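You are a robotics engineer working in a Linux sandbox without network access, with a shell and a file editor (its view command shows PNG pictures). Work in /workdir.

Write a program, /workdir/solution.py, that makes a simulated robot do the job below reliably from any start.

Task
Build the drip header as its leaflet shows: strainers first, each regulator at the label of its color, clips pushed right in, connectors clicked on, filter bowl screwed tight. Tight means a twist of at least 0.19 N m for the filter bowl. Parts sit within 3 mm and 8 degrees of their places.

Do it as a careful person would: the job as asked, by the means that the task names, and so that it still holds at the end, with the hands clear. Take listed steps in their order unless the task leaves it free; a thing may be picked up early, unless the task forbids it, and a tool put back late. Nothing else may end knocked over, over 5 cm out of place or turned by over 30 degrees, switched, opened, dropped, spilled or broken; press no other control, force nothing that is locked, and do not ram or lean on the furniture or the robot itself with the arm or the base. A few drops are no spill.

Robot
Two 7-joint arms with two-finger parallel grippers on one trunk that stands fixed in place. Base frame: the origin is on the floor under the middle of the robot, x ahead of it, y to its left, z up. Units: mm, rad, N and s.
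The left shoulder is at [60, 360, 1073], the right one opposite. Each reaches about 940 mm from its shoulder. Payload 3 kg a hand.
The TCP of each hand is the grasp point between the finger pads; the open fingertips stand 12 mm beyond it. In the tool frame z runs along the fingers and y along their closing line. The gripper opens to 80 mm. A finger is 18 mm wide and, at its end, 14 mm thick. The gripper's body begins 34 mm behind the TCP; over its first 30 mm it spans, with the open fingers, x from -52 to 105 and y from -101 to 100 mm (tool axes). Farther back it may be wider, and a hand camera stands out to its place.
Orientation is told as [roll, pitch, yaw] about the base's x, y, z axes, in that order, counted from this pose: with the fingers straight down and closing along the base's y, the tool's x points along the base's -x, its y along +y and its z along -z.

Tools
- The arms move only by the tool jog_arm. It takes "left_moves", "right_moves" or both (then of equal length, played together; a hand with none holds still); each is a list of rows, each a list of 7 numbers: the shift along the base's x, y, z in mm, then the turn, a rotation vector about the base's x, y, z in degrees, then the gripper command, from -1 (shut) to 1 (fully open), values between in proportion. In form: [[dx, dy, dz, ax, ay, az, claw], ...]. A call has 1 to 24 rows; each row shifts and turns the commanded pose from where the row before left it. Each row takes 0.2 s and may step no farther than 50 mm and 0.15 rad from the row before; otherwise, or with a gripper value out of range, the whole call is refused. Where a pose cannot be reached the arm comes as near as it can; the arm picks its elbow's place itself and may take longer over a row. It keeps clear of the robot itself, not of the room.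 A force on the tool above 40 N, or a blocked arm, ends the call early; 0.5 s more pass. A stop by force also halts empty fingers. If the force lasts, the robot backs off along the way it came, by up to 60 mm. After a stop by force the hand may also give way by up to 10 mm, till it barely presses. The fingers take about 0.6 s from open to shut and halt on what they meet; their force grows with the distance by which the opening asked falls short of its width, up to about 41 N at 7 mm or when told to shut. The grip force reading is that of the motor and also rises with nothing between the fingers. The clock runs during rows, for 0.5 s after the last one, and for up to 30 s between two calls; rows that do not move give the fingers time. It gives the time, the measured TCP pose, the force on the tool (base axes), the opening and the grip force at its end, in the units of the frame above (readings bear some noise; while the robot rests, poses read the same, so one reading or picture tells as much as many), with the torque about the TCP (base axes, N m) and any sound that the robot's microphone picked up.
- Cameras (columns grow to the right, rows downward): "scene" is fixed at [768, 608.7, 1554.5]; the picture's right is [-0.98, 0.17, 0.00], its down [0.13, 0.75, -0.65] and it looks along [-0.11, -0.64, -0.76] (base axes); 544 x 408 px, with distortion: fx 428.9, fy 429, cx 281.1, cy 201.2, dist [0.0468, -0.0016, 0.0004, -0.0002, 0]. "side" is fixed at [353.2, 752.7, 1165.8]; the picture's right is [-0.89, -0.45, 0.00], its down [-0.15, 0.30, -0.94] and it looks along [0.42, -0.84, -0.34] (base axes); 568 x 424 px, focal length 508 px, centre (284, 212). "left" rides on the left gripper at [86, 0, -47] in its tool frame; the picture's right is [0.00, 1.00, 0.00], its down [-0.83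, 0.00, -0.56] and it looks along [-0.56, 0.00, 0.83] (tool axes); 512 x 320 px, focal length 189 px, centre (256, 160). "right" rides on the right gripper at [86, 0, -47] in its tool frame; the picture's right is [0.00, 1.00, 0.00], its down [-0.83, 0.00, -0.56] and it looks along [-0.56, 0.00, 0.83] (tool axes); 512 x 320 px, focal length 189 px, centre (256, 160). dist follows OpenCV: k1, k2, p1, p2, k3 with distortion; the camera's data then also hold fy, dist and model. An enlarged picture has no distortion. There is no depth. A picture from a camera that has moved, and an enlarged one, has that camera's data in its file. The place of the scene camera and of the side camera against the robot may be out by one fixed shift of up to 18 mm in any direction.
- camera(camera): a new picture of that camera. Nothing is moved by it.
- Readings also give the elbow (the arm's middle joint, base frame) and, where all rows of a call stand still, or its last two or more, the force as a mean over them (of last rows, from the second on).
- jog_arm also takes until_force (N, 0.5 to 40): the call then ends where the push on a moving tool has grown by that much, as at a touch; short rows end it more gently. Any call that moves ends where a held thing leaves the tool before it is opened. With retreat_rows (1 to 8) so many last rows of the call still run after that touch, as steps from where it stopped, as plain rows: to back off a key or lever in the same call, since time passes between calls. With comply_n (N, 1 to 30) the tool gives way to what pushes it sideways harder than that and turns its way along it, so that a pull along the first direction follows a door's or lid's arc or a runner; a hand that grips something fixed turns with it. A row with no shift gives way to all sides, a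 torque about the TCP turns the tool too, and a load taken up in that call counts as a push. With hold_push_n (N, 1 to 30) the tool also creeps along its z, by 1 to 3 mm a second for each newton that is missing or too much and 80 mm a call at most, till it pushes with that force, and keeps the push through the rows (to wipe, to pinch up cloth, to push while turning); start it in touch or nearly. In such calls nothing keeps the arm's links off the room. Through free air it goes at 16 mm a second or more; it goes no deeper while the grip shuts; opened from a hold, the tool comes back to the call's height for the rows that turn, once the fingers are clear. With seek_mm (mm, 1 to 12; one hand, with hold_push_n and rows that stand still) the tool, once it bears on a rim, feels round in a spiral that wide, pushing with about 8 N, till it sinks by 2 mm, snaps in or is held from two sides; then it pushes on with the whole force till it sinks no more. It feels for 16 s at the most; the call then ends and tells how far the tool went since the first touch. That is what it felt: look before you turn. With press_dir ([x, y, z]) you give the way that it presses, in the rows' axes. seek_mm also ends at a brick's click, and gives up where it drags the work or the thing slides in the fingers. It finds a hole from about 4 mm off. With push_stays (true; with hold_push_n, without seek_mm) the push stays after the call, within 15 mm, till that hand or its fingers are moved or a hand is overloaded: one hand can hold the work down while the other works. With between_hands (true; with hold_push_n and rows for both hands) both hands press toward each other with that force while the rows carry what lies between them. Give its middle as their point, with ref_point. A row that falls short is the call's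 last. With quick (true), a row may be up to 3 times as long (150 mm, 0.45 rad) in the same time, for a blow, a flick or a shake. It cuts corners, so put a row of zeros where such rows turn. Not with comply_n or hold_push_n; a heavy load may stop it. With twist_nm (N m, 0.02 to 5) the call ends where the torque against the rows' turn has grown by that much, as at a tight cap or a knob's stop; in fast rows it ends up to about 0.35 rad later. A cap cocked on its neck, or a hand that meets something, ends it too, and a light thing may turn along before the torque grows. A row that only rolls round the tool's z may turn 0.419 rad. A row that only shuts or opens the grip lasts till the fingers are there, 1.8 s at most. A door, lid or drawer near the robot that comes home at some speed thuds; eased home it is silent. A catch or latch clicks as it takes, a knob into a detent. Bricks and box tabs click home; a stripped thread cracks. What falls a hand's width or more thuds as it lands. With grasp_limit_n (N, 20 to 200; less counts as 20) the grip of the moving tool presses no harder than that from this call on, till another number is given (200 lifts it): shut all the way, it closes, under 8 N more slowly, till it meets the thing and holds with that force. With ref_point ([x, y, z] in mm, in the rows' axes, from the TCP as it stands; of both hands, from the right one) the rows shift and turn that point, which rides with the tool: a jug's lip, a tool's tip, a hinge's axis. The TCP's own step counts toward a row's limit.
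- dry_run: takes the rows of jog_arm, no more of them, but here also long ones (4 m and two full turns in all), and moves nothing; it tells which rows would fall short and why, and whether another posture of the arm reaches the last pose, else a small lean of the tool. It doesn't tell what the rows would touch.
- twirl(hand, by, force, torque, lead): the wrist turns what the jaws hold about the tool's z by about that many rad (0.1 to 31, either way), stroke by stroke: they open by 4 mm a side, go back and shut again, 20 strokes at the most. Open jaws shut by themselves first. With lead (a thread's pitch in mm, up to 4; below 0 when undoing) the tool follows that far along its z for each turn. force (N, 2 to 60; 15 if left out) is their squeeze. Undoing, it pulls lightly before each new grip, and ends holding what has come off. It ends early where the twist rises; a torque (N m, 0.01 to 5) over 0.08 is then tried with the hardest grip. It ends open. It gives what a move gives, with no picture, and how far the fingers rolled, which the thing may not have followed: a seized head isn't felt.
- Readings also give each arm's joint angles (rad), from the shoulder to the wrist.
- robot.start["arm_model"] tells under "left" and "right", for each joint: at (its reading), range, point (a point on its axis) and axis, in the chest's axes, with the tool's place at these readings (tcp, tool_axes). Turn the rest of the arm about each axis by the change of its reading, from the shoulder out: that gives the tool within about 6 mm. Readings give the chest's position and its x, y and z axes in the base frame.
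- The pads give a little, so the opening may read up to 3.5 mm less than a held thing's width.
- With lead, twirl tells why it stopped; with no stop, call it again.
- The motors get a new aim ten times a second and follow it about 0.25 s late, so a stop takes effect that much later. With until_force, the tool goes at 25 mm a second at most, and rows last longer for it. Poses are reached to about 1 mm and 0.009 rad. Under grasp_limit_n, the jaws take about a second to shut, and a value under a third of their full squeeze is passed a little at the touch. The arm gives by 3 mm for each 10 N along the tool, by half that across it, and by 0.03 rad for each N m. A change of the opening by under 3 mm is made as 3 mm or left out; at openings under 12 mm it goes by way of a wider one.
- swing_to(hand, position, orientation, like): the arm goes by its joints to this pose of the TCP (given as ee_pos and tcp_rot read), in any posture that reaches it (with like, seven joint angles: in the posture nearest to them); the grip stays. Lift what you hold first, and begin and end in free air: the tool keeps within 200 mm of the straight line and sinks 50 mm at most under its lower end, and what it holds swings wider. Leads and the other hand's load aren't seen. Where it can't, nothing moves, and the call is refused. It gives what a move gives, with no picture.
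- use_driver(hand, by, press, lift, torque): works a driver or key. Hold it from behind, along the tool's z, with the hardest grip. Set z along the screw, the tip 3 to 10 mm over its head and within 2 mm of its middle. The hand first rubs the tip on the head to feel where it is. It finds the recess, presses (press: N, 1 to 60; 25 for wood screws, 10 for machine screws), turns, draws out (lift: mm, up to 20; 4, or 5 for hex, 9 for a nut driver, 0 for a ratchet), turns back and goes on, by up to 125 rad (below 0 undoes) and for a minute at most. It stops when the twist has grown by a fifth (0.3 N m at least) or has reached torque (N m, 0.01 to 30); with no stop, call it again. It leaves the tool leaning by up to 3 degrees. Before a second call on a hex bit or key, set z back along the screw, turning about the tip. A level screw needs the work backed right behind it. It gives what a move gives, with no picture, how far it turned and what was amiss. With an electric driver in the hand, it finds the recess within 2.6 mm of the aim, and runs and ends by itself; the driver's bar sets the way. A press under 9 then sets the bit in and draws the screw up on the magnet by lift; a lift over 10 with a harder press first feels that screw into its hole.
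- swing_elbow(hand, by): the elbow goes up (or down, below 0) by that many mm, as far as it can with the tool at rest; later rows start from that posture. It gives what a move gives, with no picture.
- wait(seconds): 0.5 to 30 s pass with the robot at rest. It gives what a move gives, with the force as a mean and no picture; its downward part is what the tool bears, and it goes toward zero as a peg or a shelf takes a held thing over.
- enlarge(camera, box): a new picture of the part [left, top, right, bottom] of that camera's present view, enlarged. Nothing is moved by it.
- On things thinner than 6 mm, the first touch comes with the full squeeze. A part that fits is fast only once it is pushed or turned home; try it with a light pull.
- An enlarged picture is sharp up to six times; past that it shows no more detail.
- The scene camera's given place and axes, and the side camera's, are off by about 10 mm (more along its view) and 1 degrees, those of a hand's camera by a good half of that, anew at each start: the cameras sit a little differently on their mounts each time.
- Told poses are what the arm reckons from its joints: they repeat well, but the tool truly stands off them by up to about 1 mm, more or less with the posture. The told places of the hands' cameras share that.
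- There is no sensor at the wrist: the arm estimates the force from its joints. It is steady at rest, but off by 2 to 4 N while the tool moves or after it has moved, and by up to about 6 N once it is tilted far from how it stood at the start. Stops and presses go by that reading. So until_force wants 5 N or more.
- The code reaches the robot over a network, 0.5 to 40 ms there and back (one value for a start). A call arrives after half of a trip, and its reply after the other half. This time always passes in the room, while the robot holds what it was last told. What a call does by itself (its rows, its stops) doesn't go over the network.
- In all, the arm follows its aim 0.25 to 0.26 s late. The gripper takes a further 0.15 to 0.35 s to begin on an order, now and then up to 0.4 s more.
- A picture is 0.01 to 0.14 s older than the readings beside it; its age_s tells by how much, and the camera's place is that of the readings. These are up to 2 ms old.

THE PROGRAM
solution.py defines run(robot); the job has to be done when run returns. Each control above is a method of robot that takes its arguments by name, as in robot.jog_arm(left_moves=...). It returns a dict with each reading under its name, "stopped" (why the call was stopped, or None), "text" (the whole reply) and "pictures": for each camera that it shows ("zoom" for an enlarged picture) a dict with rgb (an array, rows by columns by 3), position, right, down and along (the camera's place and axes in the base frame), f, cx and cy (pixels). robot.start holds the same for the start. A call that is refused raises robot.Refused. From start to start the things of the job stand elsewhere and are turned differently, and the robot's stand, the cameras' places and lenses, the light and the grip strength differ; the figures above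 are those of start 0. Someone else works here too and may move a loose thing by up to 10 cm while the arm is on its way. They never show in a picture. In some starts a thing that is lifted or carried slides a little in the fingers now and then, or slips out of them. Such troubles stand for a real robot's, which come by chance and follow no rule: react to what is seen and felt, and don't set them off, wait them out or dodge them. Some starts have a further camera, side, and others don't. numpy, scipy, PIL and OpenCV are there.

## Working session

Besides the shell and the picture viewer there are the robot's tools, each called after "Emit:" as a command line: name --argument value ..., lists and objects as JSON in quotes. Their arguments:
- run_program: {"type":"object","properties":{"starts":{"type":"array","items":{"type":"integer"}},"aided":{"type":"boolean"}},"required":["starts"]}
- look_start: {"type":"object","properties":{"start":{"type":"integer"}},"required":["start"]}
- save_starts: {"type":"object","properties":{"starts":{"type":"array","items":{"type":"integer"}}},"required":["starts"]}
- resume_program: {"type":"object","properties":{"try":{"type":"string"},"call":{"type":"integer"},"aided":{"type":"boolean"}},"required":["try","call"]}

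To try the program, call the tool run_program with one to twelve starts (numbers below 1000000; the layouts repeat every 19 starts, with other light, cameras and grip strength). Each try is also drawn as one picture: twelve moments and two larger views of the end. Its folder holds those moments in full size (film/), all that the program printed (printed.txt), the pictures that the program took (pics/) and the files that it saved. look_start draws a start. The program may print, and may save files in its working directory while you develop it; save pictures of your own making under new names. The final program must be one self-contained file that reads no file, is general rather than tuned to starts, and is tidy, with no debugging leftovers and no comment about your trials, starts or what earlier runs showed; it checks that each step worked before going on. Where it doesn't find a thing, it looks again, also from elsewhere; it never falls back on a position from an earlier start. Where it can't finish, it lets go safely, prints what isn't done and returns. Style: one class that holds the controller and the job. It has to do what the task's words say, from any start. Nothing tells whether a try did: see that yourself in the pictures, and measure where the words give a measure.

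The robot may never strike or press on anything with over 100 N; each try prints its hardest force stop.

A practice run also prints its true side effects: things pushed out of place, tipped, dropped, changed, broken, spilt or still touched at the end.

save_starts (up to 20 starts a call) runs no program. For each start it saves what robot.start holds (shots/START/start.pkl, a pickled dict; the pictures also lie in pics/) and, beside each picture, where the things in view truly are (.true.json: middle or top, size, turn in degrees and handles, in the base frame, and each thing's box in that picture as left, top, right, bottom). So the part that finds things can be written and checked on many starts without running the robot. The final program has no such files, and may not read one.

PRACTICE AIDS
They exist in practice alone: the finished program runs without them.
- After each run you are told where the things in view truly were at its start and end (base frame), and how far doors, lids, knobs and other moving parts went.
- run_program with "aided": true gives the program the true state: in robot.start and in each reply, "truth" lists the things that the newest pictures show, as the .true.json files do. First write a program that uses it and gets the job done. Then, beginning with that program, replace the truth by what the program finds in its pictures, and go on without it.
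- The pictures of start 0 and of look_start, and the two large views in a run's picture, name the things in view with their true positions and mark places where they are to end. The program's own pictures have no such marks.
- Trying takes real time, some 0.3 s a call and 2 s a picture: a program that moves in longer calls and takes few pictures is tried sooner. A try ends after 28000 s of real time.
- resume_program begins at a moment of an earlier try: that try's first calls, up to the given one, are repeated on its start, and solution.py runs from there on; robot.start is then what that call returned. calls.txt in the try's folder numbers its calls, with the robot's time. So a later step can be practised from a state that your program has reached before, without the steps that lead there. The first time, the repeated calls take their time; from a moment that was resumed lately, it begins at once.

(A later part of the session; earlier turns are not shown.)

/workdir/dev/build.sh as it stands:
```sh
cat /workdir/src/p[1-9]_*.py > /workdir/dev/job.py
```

```bash
cd /workdir && ls -la . src dev && wc -l src/*.py && cat dev/ship.sh dev/py
```

```text
.:
total 4836
drwxr-xr-x  9 agent agent    4096 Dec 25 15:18 .
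drwxr-xr-x 22 root  root     4096 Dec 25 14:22 ..
drwxr-xr-x  2 agent agent    4096 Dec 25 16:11 data
drwxr-xr-x  3 agent agent    4096 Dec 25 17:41 dev
-rw-r--r--  1 agent agent 1420504 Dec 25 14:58 m1.png
-rw-r--r--  1 agent agent 3391413 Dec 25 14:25 m2.png
drwxr-xr-x  2 agent agent    4096 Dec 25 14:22 pics
drwxr-xr-x 44 agent agent    4096 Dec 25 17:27 runs
drwxr-xr-x 21 agent agent    4096 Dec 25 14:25 shots
-rw-r--r--  1 agent agent   66022 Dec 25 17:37 solution.py
drwxr-xr-x  2 agent agent    4096 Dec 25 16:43 src
drwxr-xr-x  3 agent agent    4096 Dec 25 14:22 start0
-rw-r--r--  1 agent agent     616 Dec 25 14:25 summ.py
-rw-r--r--  1 agent agent   28317 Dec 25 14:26 summ.txt

dev:
total 172
drwxr-xr-x 3 agent agent  4096 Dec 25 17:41 .
drwxr-xr-x 9 agent agent  4096 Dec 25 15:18 ..
drwxr-xr-x 2 agent agent  4096 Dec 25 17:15 __pycache__
-rw-r--r-- 1 agent agent  7417 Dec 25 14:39 base.py
-rw-r--r-- 1 agent agent    51 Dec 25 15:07 build.sh
-rw-r--r-- 1 agent agent   689 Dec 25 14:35 cal_A_left.pkl
-rw-r--r-- 1 agent agent   689 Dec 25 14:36 cal_A_right.pkl
-rw-r--r-- 1 agent agent   689 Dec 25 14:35 cal_B_left.pkl
-rw-r--r-- 1 agent agent   689 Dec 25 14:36 cal_B_right.pkl
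-rw-r--r-- 1 agent agent  1452 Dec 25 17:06 dumps.py
-rw-r--r-- 1 agent agent  3294 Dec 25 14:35 fit1.py
-rw-r--r-- 1 agent agent  1228 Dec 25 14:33 geo.py
-rw-r--r-- 1 agent agent 78107 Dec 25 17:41 job.py
-rw-r--r-- 1 agent agent  1944 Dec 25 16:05 off.py
-rw-r--r-- 1 agent agent   345 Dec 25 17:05 pics.py
-rw-r--r-- 1 agent agent  1957 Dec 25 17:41 plans.py
-rwxr-xr-x 1 agent agent   130 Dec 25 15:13 py
-rw-r--r-- 1 agent agent  2292 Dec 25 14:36 rect.py
-rw-r--r-- 1 agent agent  2063 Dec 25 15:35 resid.py
-rw-r--r-- 1 agent agent   778 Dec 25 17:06 shapefit.py
-rw-r--r-- 1 agent agent   142 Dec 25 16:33 ship.sh
-rw-r--r-- 1 agent agent   380 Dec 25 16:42 show.py
-rw-r--r-- 1 agent agent  2396 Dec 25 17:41 stock.py

src:
total 100
drwxr-xr-x 2 agent agent  4096 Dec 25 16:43 .
drwxr-xr-x 9 agent agent  4096 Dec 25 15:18 ..
-rw-r--r-- 1 agent agent  6083 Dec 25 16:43 p1_geometry.py
-rw-r--r-- 1 agent agent  4670 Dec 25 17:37 p2_shapes.py
-rw-r--r-- 1 agent agent  7411 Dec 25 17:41 p3_things.py
-rw-r--r-- 1 agent agent 16829 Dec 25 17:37 p4_vision.py
-rw-r--r-- 1 agent agent  3482 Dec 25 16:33 p5_room.py
-rw-r--r-- 1 agent agent  1501 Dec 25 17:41 p8_dev.py
-rw-r--r-- 1 agent agent 38131 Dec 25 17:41 p9_job.py
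  146 src/p1_geometry.py
   97 src/p2_shapes.py
  142 src/p3_things.py
  320 src/p4_vision.py
   71 src/p5_room.py
   28 src/p8_dev.py
  648 src/p9_job.py
 1452 total
sh /workdir/dev/build.sh; cp /workdir/dev/job.py /workdir/solution.py; python3 -c "import ast;ast.parse(open('/workdir/solution.py').read())"
#!/bin/sh
sh /workdir/dev/build.sh
OMP_NUM_THREADS=1 OPENBLAS_NUM_THREADS=1 PYTHONPATH=$PYTHONPATH:/workdir/dev exec python3 "$@"
```

```bash
cd /workdir && cat src/p9_job.py | sed -n 1,420p
```

```text
# ---------------------------------------------------------------- the job

SIDES = {"left": 1, "right": -1}
BENCH = 740.0
STATIONS = ((585, 460), (745, 460), (745, 280), (745, 90), (585, 90), (585, 280))
OUTLOOKS = ((-15, 12, -1), (-65, 10, -1), (30, 10, -1), (-15, 35, -1), (-45, 45, 1))
NUDGES = ((0, 0), (0, 0), (1.5, 0), (-1.5, 0), (0, 1.5), (0, -1.5), (4, 0), (-4, 0), (0, 4), (0, -4))
THREAD_DEPTH, TIGHT_TWIST = 9.0, 0.45
PATIENCE = 9


class DripHeaderJob:
    """The controller of both arms, and the job that they do."""

    def __init__(self, robot):
        self.robot = robot
        self.readings = dict(robot.start)
        self.arms = {hand: arm_model(robot.start, hand) for hand in SIDES}
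        self.openings = {hand: robot.start[hand + "_opening"] for hand in SIDES}
        self.cameras = {hand: Record(mount=TOLD_MOUNT, tint=None) for hand in SIDES}
        self.unparked = set(SIDES)
        self.bench = BENCH
        self.terrain, self.bare = np.full(MAP_SIZE, BENCH + 100, np.float32), None
        self.header, self.headers = None, {}
        self.fixed, self.loose, self.places = [], [], []
        self.held, self.surveyed = None, False

    # ------------------------------------------------------------ motion

    def tool(self, hand):
        pose = shifted(*self.readings[hand + "_ee_pos"])
        pose[:3, :3] = Rotation.from_euler("xyz", self.readings[hand + "_tcp_rot"]).as_matrix()
        return pose @ leaning(0, 0, -1)

    def rows(self, hand, poses, step, turn):
        """Rows for jog_arm that lead through the poses, at most step mm and turn rad each."""
        poses = np.array([self.tool(hand), *poses])
        shifts, turns = difference(poses[:-1], poses[1:])
        lengths = np.maximum(np.linalg.norm(shifts, axis=1) / step, np.linalg.norm(turns, axis=1) / turn)
        marks = np.r_[0, np.cumsum(lengths + 1e-6)]
        stops = np.linspace(0, marks[-1], int(np.ceil(marks[-1])) + 1)
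        leg = np.clip(np.searchsorted(marks, stops) - 1, 0, len(lengths) - 1)
        share = ((stops - marks[leg]) / np.diff(marks)[leg])[:, None]
        path = rotated(share * turns[leg]) @ poses[leg]
        path[:, :3, 3] = poses[leg, :3, 3] + share * shifts[leg]
        shifts, turns = difference(path[:-1], path[1:])
        return np.c_[shifts, np.degrees(turns), np.full(len(shifts), self.rest(hand)[0][6])].tolist()

    def rest(self, hand, count=1):
        return [[0.0] * 6 + [float(np.clip(self.openings[hand] / 40 - 1, -1, 1))]] * count

    def jog(self, hand, rows, **options):
        """Plays rows; returns why they were stopped, if they were."""
        for first in range(0, len(rows), 24):
            self.readings.update(self.robot.jog_arm(**{hand + "_moves": rows[first:first + 24]}, **options))
            if self.readings["stopped"]:
                log("  stop", self.readings["time"], self.readings["stopped"][:150]) if "asked" not in self.readings["stopped"] else 0
                break
        return self.readings["stopped"]

    def move(self, hand, *poses, step=40, within=3.0):
        """Goes through free air by way of the poses."""
        for _ in range(3):
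            stop = self.jog(hand, self.rows(hand, poses, step, 0.14) + self.rest(hand))
            require(not stop, f"the {hand} arm was stopped: {stop}")
            distance, angle = apart(self.tool(hand), poses[-1])
            if distance < within and angle < within:
                return
            poses = poses[-1:]
        require(distance < 4 and angle < 4, f"the {hand} arm fell short")

    def press(self, hand, goal, force):
        """Goes slowly toward a pose till the push has grown by a force; returns whether it has."""
        step = max(1.5, apart(self.tool(hand), goal)[0] / 21)
        return bool(self.jog(hand, self.rows(hand, [goal], step, 0.03) + self.rest(hand, 2), until_force=force))

    def set_opening(self, hand, opening):
        self.openings[hand] = opening
        self.jog(hand, self.rest(hand, 4))

    def travel(self, hand, goal, opening=None):
        """Takes a hand up, over everything along the way of its joints, and down to a pose."""
        if hand not in self.unparked:
            self.park()
        self.unparked.add(hand)
        opening = self.openings[hand] if opening is None else opening
        arm, start = self.arms[hand], self.tool(hand)
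        posture = inverse(arm, goal[None])[0][0]
        path = forward(arm, np.linspace(self.readings[hand + "_joint angles"], posture, 50))[0]
        path[0], path[-1] = start, goal
        bulk = hand_points(max(self.readings[hand + "_opening"], opening))
        if self.held and self.held.hand == hand:
            bulk = np.r_[bulk, placed(self.held.pose, self.held.body.corners)]
        heights = widened(relief(self.terrain, self.fixed + self.loose), 20)
        level = (path[:, 2, 3] + overlap(heights, path, bulk)).max() + 18
        path[:, 2, 3] = np.maximum(np.linspace(start[2, 3], goal[2, 3], len(path)), level)
        if level > start[2, 3] + 1:
            self.move(hand, path[0])
        self.openings[hand] = opening
        self.move(hand, *path[1:])
        if level > goal[2, 3] + 1:
            self.move(hand, goal)

    def park(self):
        for hand in sorted(self.unparked):
            self.travel(hand, shifted(430, 520 * SIDES[hand], 1060) @ leaning(0, 20, -1))
            self.unparked.remove(hand)

    # ------------------------------------------------------------ sight

    def look(self, hand, target=None, zoom=1.36):
        """A picture by a hand's camera: around a target, or of all that lies ahead of the fingers."""
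        tool, camera = self.tool(hand), self.cameras[hand]
        view = Record(hand=hand, tool=tool, camera=camera, f=189, centre=FILM / 2)
        spot = np.array([256, 0]) if target is None else project(view, target[None])[0][0]
        corner = np.clip(spot - FILM / zoom / 2, 0, FILM - FILM / zoom - 0.01)
        box = np.r_[corner, corner + FILM / zoom].tolist()
        picture = self.robot.enlarge(camera=hand, box=box)["pictures"]["zoom"]
        view.rgb, view.f, view.centre = picture["rgb"], picture["f"], np.array([picture["cx"], picture["cy"]])
        view.smooth = cv2.GaussianBlur(view.rgb.astype(np.float32), (0, 0), 0.7)
        gap = shifted(y=self.readings[hand + "_opening"] / 2)
        view.own_hand = [Record(body=FINGER, pose=tool @ gap), Record(body=FINGER, pose=tool @ turned("z", 180) @ gap),
                         Record(body=PALM, pose=tool)]
        view.open = ~np.any([silhouette(view, each.body.pieces, each.pose, 1) for each in view.own_hand], 0)
        if camera.tint is not None:
            view.evidence = colour_evidence(view)
        return view

    def vantage(self, hand, target, orientation, distances):
        """A free pose of the tool, so turned, whose camera looks at a target from the first distance that will do."""
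        camera = orientation @ self.cameras[hand].mount
        poses = shifted(*(target - np.outer(distances, camera[:3, 2]) - camera[:3, 3]).T) @ orientation
        heights = widened(relief(self.terrain, self.fixed + self.loose), 20)
        fit = (inverse(self.arms[hand], poses)[1] < 4) & (overlap(heights, poses, hand_points(80)) < -10)
        return poses[fit.argmax()] if fit.any() else None

    def scan(self, offset):
        """Pictures of the whole bench from above, each hand taking its own side."""
        views = []
        for (hand, side), (x, y) in product(SIDES.items(), STATIONS):
            station = shifted(x + offset, side * (y - offset), 953 + abs(offset) / 2)
            self.travel(hand, station @ leaning(-10 * side * (y > 400), 34), 80)
            views.append(self.look(hand))
        return views

    def find_header(self, views):
        """Finds the header, fits each hand's camera to it, and reads the colours of its labels."""
        body = header_shape(["label"] * len(SOCKETS))
        x, y, yaw = (axis.ravel() for axis in np.meshgrid(range(650, 1000, 30), range(-250, 400, 40), (-20, 0, 20)))
        middle_views = [view for view in views if abs(view.tool[1, 3]) < 350]
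        rough = climb(body, shifted(x, y, BENCH) @ turned("z", yaw), middle_views, freedom(20, 8), 8)
        close = []
        for hand, side in SIDES.items():
            target = placed(rough, np.array([[-10, np.clip(100 * side - rough[1, 3], -150, 20), 50]]))[0]
            own = [view for view in views if view.hand == hand and support(body, rough[None], [view])[0][0] > 12000]
            for azimuth, tilt, camera_side in OUTLOOKS:
                pose = self.vantage(hand, target, leaning(side * azimuth, tilt, camera_side), range(230, 400, 20))
                if pose is not None:
                    self.travel(hand, pose)
                    own.append(self.look(hand, target, 2))
            guesses = [climb(body, rough[None], [view], freedom(8, 0), 7) for view in own]
            self.headers[hand], edges = fit_edges(body, rough, own, freedom(10, 2, 10),
                                                  (3, 3, 2.5, 2, 2, 1.5, 1.5, 1, 1), (), self.cameras[hand], guesses)
            log("header", hand, len(own), self.headers[hand][:3, 3], edges)
            require(edges > 0.5, "the header was not found")
            close += own
        left, right = self.headers.values()
        pose = nudged(left, np.hstack(difference(left, right)) / 2, left[:3, 3])
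        labels = max(permutations(LABEL_COLOURS), key=lambda order: sum(
            sampled(view.evidence, *project(view, placed(pose, label_points(y)))[::2], CHANNELS.index(colour)).sum()
            for view in close for y, colour in zip(SOCKETS, order)))
        self.header, self.bench = Record(name="header", body=header_shape(labels), pose=pose), pose[2, 3]
        steps = [[("strainer", y) for y in SOCKETS], [(label + " regulator", y) for label, y in zip(labels, SOCKETS)],
                 [("clip", y) for y in SOCKETS], [("connector", y) for y in SOCKETS],
                 [("screen", FILTER)], [("bowl", FILTER)]]
        self.places = [Record(name=name, step=number, seat=shifted(KINDS[name].seat[0], y, KINDS[name].seat[1]))
                       for number, step in enumerate(steps) for name, y in step]
        self.fixed = [self.header]
        log(labels)

    def get_bearings(self, offset):
        """Finds the header, the rack and the parts."""
        self.park()
        views = self.scan(offset)
        for hand, camera in self.cameras.items():
            camera.tint = bench_tint([view for view in views if view.hand == hand])
        for view in views:
            view.evidence = colour_evidence(view)
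        self.find_header(views)
        for view in views:
            explain(view, self.header)
        for fit in find(RACK, [STANDING], 1, views, np.full(MAP_SIZE, self.bench), self.fixed, loose=False):
            self.fixed.append(Record(name="rack", body=RACK, pose=fit.pose))
        self.take_stock(views)

    def take_stock(self, views):
        """Finds every part that is still to be mounted, and the room that the hands have."""
        for view in views:
            set_aside(view, self.fixed, self.bench)
        self.bare, self.terrain = chart(views, self.bench)
        floor = relief(np.full(MAP_SIZE, self.bench, np.float32), self.fixed).clip(max=self.bench + 17)
        self.loose, self.surveyed = [], True
        for name, kind in KINDS.items():
            count = sum(place.name == name for place in self.places)
            if count:
                fits = find(kind.body, kind.rests, count, views, floor, self.fixed + self.loose)
                self.loose += [thing(name, self.grounded(fit)) for fit in fits]
                log(name, count, *[f"{middle(kind.body, f.pose).round()} {f.pose[2, 2]:.2f} {f.colours:.2f}/{f.edges:.2f}" for f in fits])

    def grounded(self, fit):
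        """A fitted pose, set onto the bench if it nearly touches that."""
        gap = placed(fit.pose, fit.body.corners)[:, 2].min() - self.bench
        return shifted(z=-gap * (gap < 2)) @ fit.pose

    def others(self, skipped):
        return [each for each in self.fixed + self.loose if each is not skipped]

    # ------------------------------------------------------------ plans

    def reliefs(self, skipped=None):
        heights = relief(self.terrain, self.others(skipped))
        return [widened(heights, margin) for margin in (1, 4, 8)]

    def holds(self, kind, poses, reliefs, wanted=True):
        """For each pose of a part, each hand and each wanted grip: the least cost of the hold, and the tool's pose."""
        tools = spins(kind.body, poses)[:, None] @ np.array([grip.pose for grip in kind.grips])[:, None]
        level = (np.abs(tools[..., 2, 1]) < 0.15) & (tools[..., 2, 2] < -0.3) & np.reshape(wanted, (-1, 1))
        costs = np.full((len(SIDES), *level.shape), np.inf)
        for index in np.flatnonzero(level.any((0, 2))):
            some = level[:, index]
            costs[:, :, index][:, some] = crowding(reliefs, tools[:, index][some], kind.grips[index])
        for arm, cost in zip(self.arms.values(), costs):
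            cost[np.isfinite(cost)] += strains(arm, tools[np.isfinite(cost)])
        costs = costs.swapaxes(0, 1)
        best = tools[np.arange(len(poses))[:, None, None], np.arange(len(kind.grips)), costs.argmin(-1)]
        return costs.min(-1) + [grip.cost / 2 for grip in kind.grips], best

    def spare_poses(self, kind, near, skipped):
        """Poses in which a part can rest on the bare bench, well away from all else."""
        free = (self.bare > 0) & (relief(self.terrain, self.others(skipped)) < self.bench + 1)
        room = cv2.distanceTransform(np.uint8(free), cv2.DIST_L2, 3)[::20, ::20]
        spots = np.argwhere(room > 0) * 20 + MAP_ORIGIN
        ranks = np.linalg.norm(spots - near[:2], axis=1) - 8 * np.minimum(room[room > 0], 70)
        chosen = []
        for spot in spots[np.argsort(ranks)]:
            if len(chosen) < 12 and all(np.linalg.norm(spot - other) > 55 for other in chosen):
                chosen.append(spot)
        ways = np.concatenate([yawed(kind.body, rest, 30) for rest in kind.rests])
        return (shifted(*np.transpose(chosen), self.bench)[:, None] @ ways).reshape(-1, 4, 4)

    def errand(self, deed, part, grips, picks, drops, targets, onward=0):
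        """The cheapest way to take a part to one of the targets, given the holds at both ends."""
        costs = picks[0] + drops[0] + onward
        target, arm, grip = np.unravel_index(costs.argmin(), costs.shape)
        return Record(deed=deed, cost=costs.min(), part=part, hand=list(SIDES)[arm], grip=grips[grip], place=None,
                      pick=picks[1][0, arm, grip], drop=drops[1][target, arm, grip], target=targets[target])

    def picks(self, part):
        return self.holds(part.kind, part.pose[None], self.reliefs(part))

    def plan(self, places):
        """The next errand: a part straight to the most awkward of the places, else to where it can be taken anew."""
        reliefs, wishes = self.reliefs(), []
        for place in places:
            kind = KINDS[place.name]
            target = self.header.pose @ place.seat @ shifted(*-kind.short * kind.way)
            before = np.linspace(0, kind.clear, 1 if kind.body.round else 5)
            costs, tools = self.holds(kind, target @ shifted(*np.outer(-kind.way, before)), reliefs)
            wishes.append((place, target[None], (costs.max(0, keepdims=True), tools[:1])))
        wishes.sort(key=lambda wish: -np.sort(wish[2][0].min(1).ravel())[:8].clip(max=20).sum())
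        for place, target, drops in wishes:
            parts = [(part, self.picks(part)) for part in self.loose if part.name == place.name]
            errands = [self.errand(self.insert, part, part.kind.grips, picks, drops, target) for part, picks in parts]
            for errand in errands:
                errand.place = place
            for part, picks in sorted(parts, key=lambda pair: pair[1][0].min()):
                if min(errand.cost for errand in errands) > 9 and np.isfinite(picks[0].min() + drops[0].min()):
                    errands.append(self.detour(part, picks, drops, target[0]))
            if errands and np.isfinite(min(errand.cost for errand in errands)):
                return min(errands, key=lambda errand: errand.cost)
        names = sorted({place.name for place in places})
        for errand in (errand for part in self.loose if part.name in names for errand in self.remedies(part)):
            if np.isfinite(errand.cost):
                return errand
        raise RuntimeError(f"no {' or '.join(names)} was found that can be taken to its place")

    def detour(self, part, picks, drops, target):
        """The errand that lays a part out so that it can then be taken to its target."""
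        spare, reliefs = self.spare_poses(part.kind, (part.pose + target)[:3, 3] / 2, part), self.reliefs(part)
        stays = self.holds(part.kind, spare, reliefs, cheapest(picks, 12))
        fit = np.isfinite(picks[0] + stays[0]).any((1, 2))
        onward = np.full((len(spare), 1, 1), np.inf)
        onward[fit] = (self.holds(part.kind, spare[fit], reliefs, cheapest(drops, 12))[0] + drops[0]).min(
            (1, 2), keepdims=True)
        return self.errand(self.set_down, part, part.kind.grips, picks, stays, spare, onward + 2)

    def remedies(self, part):
        """Errands that may help with a part for which there is no way to its place."""
        picks = self.picks(part)
        if np.isfinite(picks[0].min()):
            yield self.turning_over(part, picks)
        costs, tools = self.holds(part.kind, part.pose[None], [widened(relief(self.terrain, self.fixed), 2)] * 3)
        best = np.unravel_index(costs.argmin(), costs.shape)
        bulk = hand_points(part.kind.grips[best[2]].opening)
        for other in self.loose if np.isfinite(costs[best]) else []:
            alone = widened(relief(np.zeros_like(self.terrain), [other]), 3)
            if other is not part and overlap(alone, tools[best][None], bulk) > -1:
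                yield self.clearing(other, 3 * other.pose[:3, 3] - 2 * part.pose[:3, 3])
        yield self.dragging(part)

    def clearing(self, part, toward):
        """The errand that puts a part down elsewhere."""
        picks, spare = self.picks(part), self.spare_poses(part.kind, toward, None)
        stays = self.holds(part.kind, spare, self.reliefs(), cheapest(picks, 12))
        return self.errand(self.set_down, part, part.kind.grips, picks, stays, spare)

    def turning_over(self, part, picks):
        """The errand that lets a part go on the bare bench, turned as nearly upright as the hand can hold it."""
        errand = self.errand(self.set_down, part, part.kind.grips, picks, picks, [None])
        ways = np.array([leaning(azimuth, tilt) @ turned("z", spin) for azimuth, tilt, spin
                         in product(range(0, 360, 30), (15, 35, 55), range(0, 360, 90))])
        tools = shifted(*self.spare_poses(part.kind, part.pose[:3, 3], None)[0, :3, 3]) @ ways
        bulk = np.r_[hand_points(errand.grip.opening), placed(inverted(errand.grip.pose), part.body.corners)]
        tools = shifted(z=overlap(self.reliefs(part)[-1], tools, bulk) + 1) @ tools
        poses = tools @ inverted(errand.grip.pose)
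        falls = placed(poses, part.body.corners)[..., 2].min(1) - self.bench
        costs = strains(self.arms[errand.hand], tools) + falls / 3 + 30 * (np.abs(poses[:, 2, 0]) - poses[:, 2, 2])
        errand.cost, errand.drop, errand.target = costs.min(), tools[costs.argmin()], poses[costs.argmin()]
        return errand

    def dragging(self, part):
        """The errand that draws a part along the bench under the fingertips, best to where it can be gripped."""
        reliefs, skin = self.reliefs(part), placed(part.pose, part.body.points)
        top = np.r_[skin[skin[:, 2] > skin[:, 2].max() - 3, :2].mean(0), skin[:, 2].max()]
        lying = part.body.round and abs(part.pose[2, 2]) < 0.7
        ways = unit(np.outer([1, -1], part.pose[:3, 2] * (1, 1, 0))) if lying else ring(1, 0, 8)
        shifts = shifted(*(np.arange(5, 95, 5)[:, None, None] * ways).reshape(-1, 3).T)
        shrunk = cv2.erode(reliefs[0], np.ones((7, 7)))
        blocked = overlap(shrunk, shifts @ part.pose, part.body.points).reshape(-1, len(ways)) > 4
        picks = self.holds(FINGERTIPS, shifted(*top)[None], reliefs)
        ends = shifts[:, None, None] @ picks[1]
        costs = np.stack([strains(arm, tools) + crowding(reliefs, tools, FINGERTIPS.grips[0]) for arm, tools
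                          in zip(self.arms.values(), ends.swapaxes(0, 1).reshape(len(SIDES), -1, 4, 4))])
        costs = np.maximum.accumulate(costs.reshape(len(SIDES), *blocked.shape, -1), 1)
        costs[:, np.logical_or.accumulate(blocked)] = costs[:, :4] = np.inf
        costs = costs.reshape(len(SIDES), len(shifts), -1).swapaxes(0, 1)
        onward, fit = np.zeros((len(shifts), 1, 1)), np.isfinite(costs + picks[0]).any((1, 2))
        onward[fit] = self.holds(part.kind, shifts[fit] @ part.pose, reliefs)[0].min((1, 2), keepdims=True)
        onward = 3 * onward.clip(max=20) + shifts[:, :1, 3:] / 30
        return self.errand(self.drag, part, FINGERTIPS.grips, picks, (costs, ends), shifts @ part.pose, onward)

    # ------------------------------------------------------------ handling

    def approach(self, errand):
        """Looks at a part anew while the hand comes down over it; returns the pose in which to take it."""
        hand, part = errand.hand, errand.part
        hold, views, fit = inverted(part.pose) @ errand.pick, [], part
        self.travel(hand, shifted(z=110) @ errand.pick, errand.grip.opening)
        for height in (45, 30):
            views.append(self.look(hand, middle(part.body, fit.pose), 2.5))
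            starts = [fit.pose, climb(part.body, fit.pose[None], views, freedom(3, 0), 5)]
            fit = max([appraised(part.body, start, views, freedom(2, 3, 1, 2), (3, 2, 1.5, 1, 1), self.others(part))
                       for start in starts], key=lambda fit: fit.edges)
            log(" hover", *difference(part.pose, fit.pose), fit.colours, fit.edges)
            dump("hover", part.name, fit.pose, views, self.others(part)) if height == 30 or not (fit.edges > 0.5 and fit.colours > 0.1) else 0
            require(fit.edges > 0.5 and fit.colours > 0.1, f"the {part.name} is not where it was")
            pick = levelled(part, self.grounded(fit) @ hold)
            self.move(hand, shifted(z=height) @ pick, within=height / 50)
        part.pose = self.grounded(fit)
        return pick

    def grasp(self, errand, pose):
        hand, part = errand.hand, errand.part
        self.press(hand, pose, 8)
        require(apart(self.tool(hand), pose)[0] < 3, f"something is in the way of the {part.name}")
        self.held = Record(hand=hand, part=part, body=part.body, grip=errand.grip,
                           pose=inverted(self.tool(hand)) @ part.pose)
        self.set_opening(hand, 0)
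        self.check_grip()

    def fetch(self, errand):
        self.grasp(errand, self.approach(errand))
        self.loose = [other for other in self.loose if other is not errand.part]
        self.move(errand.hand, shifted(z=25) @ self.tool(errand.hand), step=8)

    def gripping(self):
        return -4 < self.readings[self.held.hand + "_opening"] - self.held.grip.width < 2

    def check_grip(self):
        log(" grip", self.readings[self.held.hand + "_opening"], self.readings[self.held.hand + "_finger_force"])
        require(self.gripping(), f"the {self.held.part.name} is not in the fingers")

    def sight_held(self):
        """Measures how the held part sits in the fingers; returns the view."""
        held, tool = self.held, self.tool(self.held.hand)
        self.check_grip()
        pose, axes = tool @ held.pose, tool[:3, :3].T
        view = self.look(held.hand, middle(held.body, pose), 2)
        play = np.block([[np.diag([2, 0.5, 2]) @ axes, np.zeros((3, 3))],
                         [np.zeros((3, 3)), np.diag(np.radians([0.5, 4, 0.5])) @ axes]])
        dump("held", held.part.name, pose, [view], self.others(None))
        fit = appraised(held.body, pose, [view], play, (2.5, 1.5, 1, 0.7, 0.7), self.others(None))
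        log(" held", axes @ (middle(held.body, fit.pose) - middle(held.body, pose)), np.degrees(axes @ difference(pose, fit.pose)[1]), fit.edges)
        if fit.edges < 0.75:
            slides = np.array(list(product((-3, 0, 3), [0], (-3, 0, 3), [0], (-3, 0, 3), [0]))) @ play
            fits = [appraised(held.body, start, [view], play, (4, 3, 2, 1.5, 1, 0.7), self.others(None))
                    for start in nudged(pose, slides, tool[:3, 3])]
            fit = max([fit, *fits], key=lambda fit: fit.edges - sum(apart(pose, fit.pose)) / 100)
            log(" slid", axes @ (middle(held.body, fit.pose) - middle(held.body, pose)), np.degrees(axes @ difference(pose, fit.pose)[1]), fit.edges)
        require(fit.edges > 0.4, f"the {held.part.name} sits askew in the fingers")
        held.pose = inverted(tool) @ fit.pose
        return view

    def held_pose(self):
        return self.tool(self.held.hand) @ self.held.pose

    def holding_at(self, target, short=0):
        """The tool's pose, turned no more than need be, that has the held part short of a target by some mm."""
```

```bash
cd /workdir && cat src/p9_job.py | sed -n 420,650p
```

```text
        """The tool's pose, turned no more than need be, that has the held part short of a target by some mm."""
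        pose, target = self.held_pose(), target @ shifted(*-short * self.held.part.kind.way)
        if self.held.body.round:
            turn = np.cross(pose[:3, 2], target[:3, 2])
            target = nudged(pose, np.r_[target[:3, 3] - pose[:3, 3], turn], pose[:3, 3])
        return target @ inverted(self.held.pose)

    def let_go(self):
        self.held.part.pose = self.held_pose()
        held, self.held = self.held, None
        self.set_opening(held.hand, held.grip.opening)
        self.move(held.hand, shifted(z=60) @ self.tool(held.hand), step=20)

    def set_down(self, errand):
        hand, part = errand.hand, errand.part
        self.fetch(errand)
        self.travel(hand, shifted(z=25) @ errand.drop)
        self.sight_held()
        self.move(hand, self.holding_at(shifted(z=10) @ errand.target))
        self.press(hand, self.holding_at(shifted(z=-0.5) @ errand.target), 6)
        self.let_go()
        self.loose.append(part)
        self.surveyed = any(abs(rest[2, 2] - errand.target[2, 2]) < 0.01 for rest in part.kind.rests)

    def drag(self, errand):
        hand = errand.hand
        self.press(hand, shifted(z=-8) @ self.approach(errand), 5)
        start, self.surveyed = shifted(z=-4) @ self.tool(hand), False
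        end = shifted(*difference(errand.pick, errand.drop)[0]) @ start
        self.jog(hand, self.rows(hand, [start, end], 4, 0.1) + self.rest(hand), until_force=20)
        self.move(hand, shifted(z=50) @ self.tool(hand), step=15)

    def free_hand(self):
        """Puts whatever is still in the fingers down on the bare bench."""
        held = self.held
        self.set_opening(held.hand, 0)
        if self.readings[held.hand + "_opening"] > 2.5:
            kind, arm = held.part.kind, list(SIDES).index(held.hand)
            spare = self.spare_poses(kind, self.tool(held.hand)[:3, 3], None)
            costs, tools = self.holds(kind, spare, self.reliefs(), [grip is held.grip for grip in kind.grips])
            best, grip = np.unravel_index(costs[:, arm].argmin(), costs[:, arm].shape)
            require(np.isfinite(costs[best, arm, grip]), f"there is no room to put the {held.part.name} down")
            self.travel(held.hand, shifted(z=25) @ tools[best, arm, grip])
            self.press(held.hand, tools[best, arm, grip], 6)
        self.let_go()

    # ------------------------------------------------------------ mounting

    def sight_seat(self, place, view):
        """Where a view shows a place to be: by the header, and for a connector by its regulator too."""
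        seat, correction = self.header.pose @ place.seat, self.headers[view.hand] @ inverted(self.header.pose)
        for base in self.fixed:
            beneath = place.name == "connector" and "regulator" in base.name and apart(base.pose, seat)[0] < 60
            if base is self.header or beneath:
                near = [*self.others(base), Record(body=self.held.body, pose=self.held_pose())]
                pose, edges = fit_edges(base.body, correction @ base.pose, [view], freedom(0.8, 0.1, 0.5),
                                        (2, 1.5, 1, 1), near)
                log(" base", (pose @ inverted(base.pose) @ seat - correction @ seat)[:3, 3], edges)
                correction = pose @ inverted(base.pose) if edges > 0.6 else correction
        return correction @ seat

    def push_home(self, seat):
        """Eases the held part past the rim, then pushes it; returns whether it is in far enough to be let go."""
        hand, kind = self.held.hand, self.held.part.kind
        self.press(hand, self.holding_at(seat, kind.short), 8)
        log(" eased", shortfall(kind, self.held_pose(), seat), np.array(self.readings[hand + "_force"]))
        for _ in range(2):
            if kind.push and shortfall(kind, self.held_pose(), seat) < kind.entered:
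                self.press(hand, self.holding_at(seat, -kind.push), kind.push)
                log(" pushed", shortfall(kind, self.held_pose(), seat), np.array(self.readings[hand + "_force"]), [l for l in self.readings["text"].split("\n") if "heard" in l])
            if shortfall(kind, self.held_pose(), seat) < 2:
                break
        return shortfall(kind, self.held_pose(), seat) < min(kind.entered, kind.short + 7)

    def insert(self, errand):
        """Takes a part to its place, lines it up, pushes it home and lets go."""
        hand, part, kind = errand.hand, errand.part, errand.part.kind
        self.fetch(errand)
        self.travel(hand, shifted(*(kind.short - kind.clear) * kind.way) @ errand.drop)
        for nudge in NUDGES:
            seat = self.sight_seat(errand.place, self.sight_held()) @ shifted(*nudge @ np.eye(3)[kind.way == 0])
            self.move(hand, self.holding_at(seat, kind.clear - 5), within=0.4)
            if self.push_home(seat):
                self.let_go()
                require(self.confirm(errand), f"the {part.name} is not at its place")
                return
            self.move(hand, self.holding_at(seat, kind.clear), step=10)
        raise RuntimeError(f"the {part.name} does not go into its place")

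    def sight_mounted(self, hand, part, seat):
        """The best fit of a part at a seat, or on the way into it, in a new picture."""
        view = self.look(hand, middle(part.body, seat), 2.5)
        fits = [appraised(part.body, seat @ shifted(*-gap * part.kind.way), [view], freedom(1.5, 3, 2, 2),
                          (3, 2, 1.5, 1, 1), self.others(part)) for gap in (0, 5, 10, 15)]
        dump("seated", part.name, seat, [view], self.others(part))
        log(" seated", *[f"{shortfall(part.kind, fit.pose, seat):.1f}:{fit.colours:.2f}/{fit.edges:.2f}" for fit in fits], *difference(seat, fits[0].pose))
        return max(fits, key=lambda fit: fit.edges + fit.colours / 2 - abs(shortfall(part.kind, fit.pose, seat)) / 100)

    def confirm(self, errand):
        """Looks whether a part is at its place, and takes hold again of one that stands short of its seat."""
        hand, part, place = errand.hand, errand.part, errand.place
        seat = self.headers[hand] @ place.seat
        for _ in range(3):
            fit = self.sight_mounted(hand, part, seat)
            gap = shortfall(part.kind, fit.pose, seat)
            if fit.edges < 0.62 or fit.colours < 0.05:
                return False
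            if gap < 2.5:
                part.pose = self.header.pose @ place.seat
                self.fixed.append(part)
                self.places = [other for other in self.places if other is not place]
                return True
            part.pose = seat @ shifted(*-gap * part.kind.way)
            pose = seat @ shifted(*-max(gap, part.kind.short) * part.kind.way) @ inverted(errand.target) @ errand.drop
            self.move(hand, shifted(z=35) @ pose, within=0.6)
            self.grasp(errand, pose)
            self.push_home(seat)
            self.let_go()
        raise RuntimeError(f"the {part.name} stands short of its seat")

    def recover(self, errand, offset):
        """Empties the hand, sees whether a lost part has fallen into its place, and surveys the bench anew."""
        if self.held:
            self.free_hand()
        if errand and any(place is errand.place for place in self.places):
            self.travel(errand.hand, shifted(z=60) @ errand.drop, errand.grip.opening)
            self.confirm(errand)
        self.take_stock(self.scan(offset))

    def mount_parts(self):
        """Mounts the parts step by step; after any surprise the bench is surveyed anew."""
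        errand, vain_rounds = None, 0
        while self.header is None or self.places:
            require(vain_rounds < PATIENCE, "the work does not get on")
            before, offset = len(self.places), (0, 40, -30)[vain_rounds % 3]
            try:
                if self.header is None:
                    self.get_bearings(offset)
                if not self.surveyed:
                    self.recover(errand, offset)
                if self.places:
                    save(self)
                    errand = None
                    errand = self.plan([place for place in self.places if place.step == self.places[0].step])
                    log("ERRAND", self.readings["time"], errand.deed.__name__, errand.part.name, errand.hand, errand.cost, errand.place.seat[1, 3] if errand.place else errand.target[:3, 3], errand.grip.width, errand.pick[:3, 3], errand.pick[:3, 2], errand.drop[:3, 2])
                    errand.deed(errand)
            except (RuntimeError, self.robot.Refused) as trouble:
                print("Setback:", trouble)
                log("SETBACK", self.readings["time"], trouble)
                self.surveyed = False
            vain_rounds = vain_rounds + 1 if len(self.places) == before else 0

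    def stroke_for(self, bowl):
        """The hand and its poses, clockwise round the bowl, for the longest stroke that has room."""
        reliefs, strokes = self.reliefs(bowl), []
        for hand, tilt, side in product(SIDES, (20, 35, 45, 55, 62), (1, -1)):
            grip = Record(pose=shifted(z=68) @ leaning(0, tilt, side), width=48, opening=62)
            tools = self.headers[hand] @ inverted(self.header.pose) @ bowl.pose
            tools = tools @ turned("z", np.arange(120, -121, -5)) @ grip.pose
            postures, costs = inverse(self.arms[hand], tools)
            costs += crowding(reliefs, tools, grip)
            smooth = np.abs(np.diff(postures, axis=0)).max(1) < 0.35
            strokes += [(costs[first:last + 1].max() + 80 / (last - first), hand, tools[first:last + 1])
                        for first, last in combinations(range(len(tools)), 2)
                        if 4 <= last - first <= 16 and smooth[first:last].all()]
        cost, hand, tools = min(strokes, key=lambda stroke: stroke[0])
        log("stroke", cost, hand, len(tools), tools[0][:3, 2], tools[-1][:3, 2], tools[0][2, 0])
        require(np.isfinite(cost), "there is no room to turn the bowl")
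        return hand, tools

    def turn_bowl(self, hand, tools, limit, **options):
        """Turns the bowl stroke by stroke, till three in a row are stopped or a limit in degrees is reached."""
        self.travel(hand, tools[0], 62)
        angle = refusals = 0
        while refusals < 3 and angle < limit:
            self.set_opening(hand, 0)
            require(self.readings[hand + "_opening"] > 40, "the bowl is not in the fingers")
            stop = self.jog(hand, self.rows(hand, tools[1:], 5, 0.065), **options)
            done = apart(tools[0], self.tool(hand))[1]
            angle, refusals = angle + done, refusals + 1 if stop else 0
            log(" turn", done, angle, bool(stop), np.array(self.readings[hand + "_wrist_torque"]), [l for l in self.readings["text"].split("\n") if "heard" in l])
            self.set_opening(hand, 62)
            self.move(hand, *tools[:round(done / 5) + 1][::-1])
        self.move(hand, shifted(z=60) @ tools[0])
        return angle, refusals == 3

    def tighten_bowl(self):
        """Screws the bowl down till the twist rises; one that jams high on its thread is backed off first."""
        save(self)
        bowl, angle = self.fixed[-1], 0
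        hand, tools = self.stroke_for(bowl)
        home = self.headers[hand] @ inverted(self.header.pose) @ bowl.pose @ shifted(z=-THREAD_DEPTH)
        for _ in range(3):
            try:
                if angle:
                    self.turn_bowl(hand, tools[::-1], angle + 90)
                angle, tight = self.turn_bowl(hand, tools, 6 * 360, twist_nm=TIGHT_TWIST)
                if tight and shortfall(bowl.kind, self.sight_mounted(hand, bowl, home).pose, home) < THREAD_DEPTH / 2:
                    return
                angle *= tight
            except (RuntimeError, self.robot.Refused) as trouble:
                print("Setback:", trouble)
                log("SETBACK", self.readings["time"], trouble)
                angle = 0
                self.set_opening(hand, 62)
        raise RuntimeError("the bowl does not get tight")

    def withdraw(self):
        """Leaves nothing in the fingers and takes both hands clear of the bench."""
        try:
            if self.held:
                self.free_hand()
            self.park()
        except (RuntimeError, self.robot.Refused) as trouble:
            print("The hands are not clear:", trouble)

    def run(self):
        try:
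            self.mount_parts()
            self.tighten_bowl()
            print("The drip header is built.")
        except (RuntimeError, self.robot.Refused) as trouble:
            missing = ", ".join(place.name for place in self.places) if self.header else "all parts"
            print(f"Not done, as {trouble}. Still to mount: {missing or 'nothing'}. The bowl is not screwed tight.")
        self.withdraw()


def run(robot):
    DripHeaderJob(robot).run()
```

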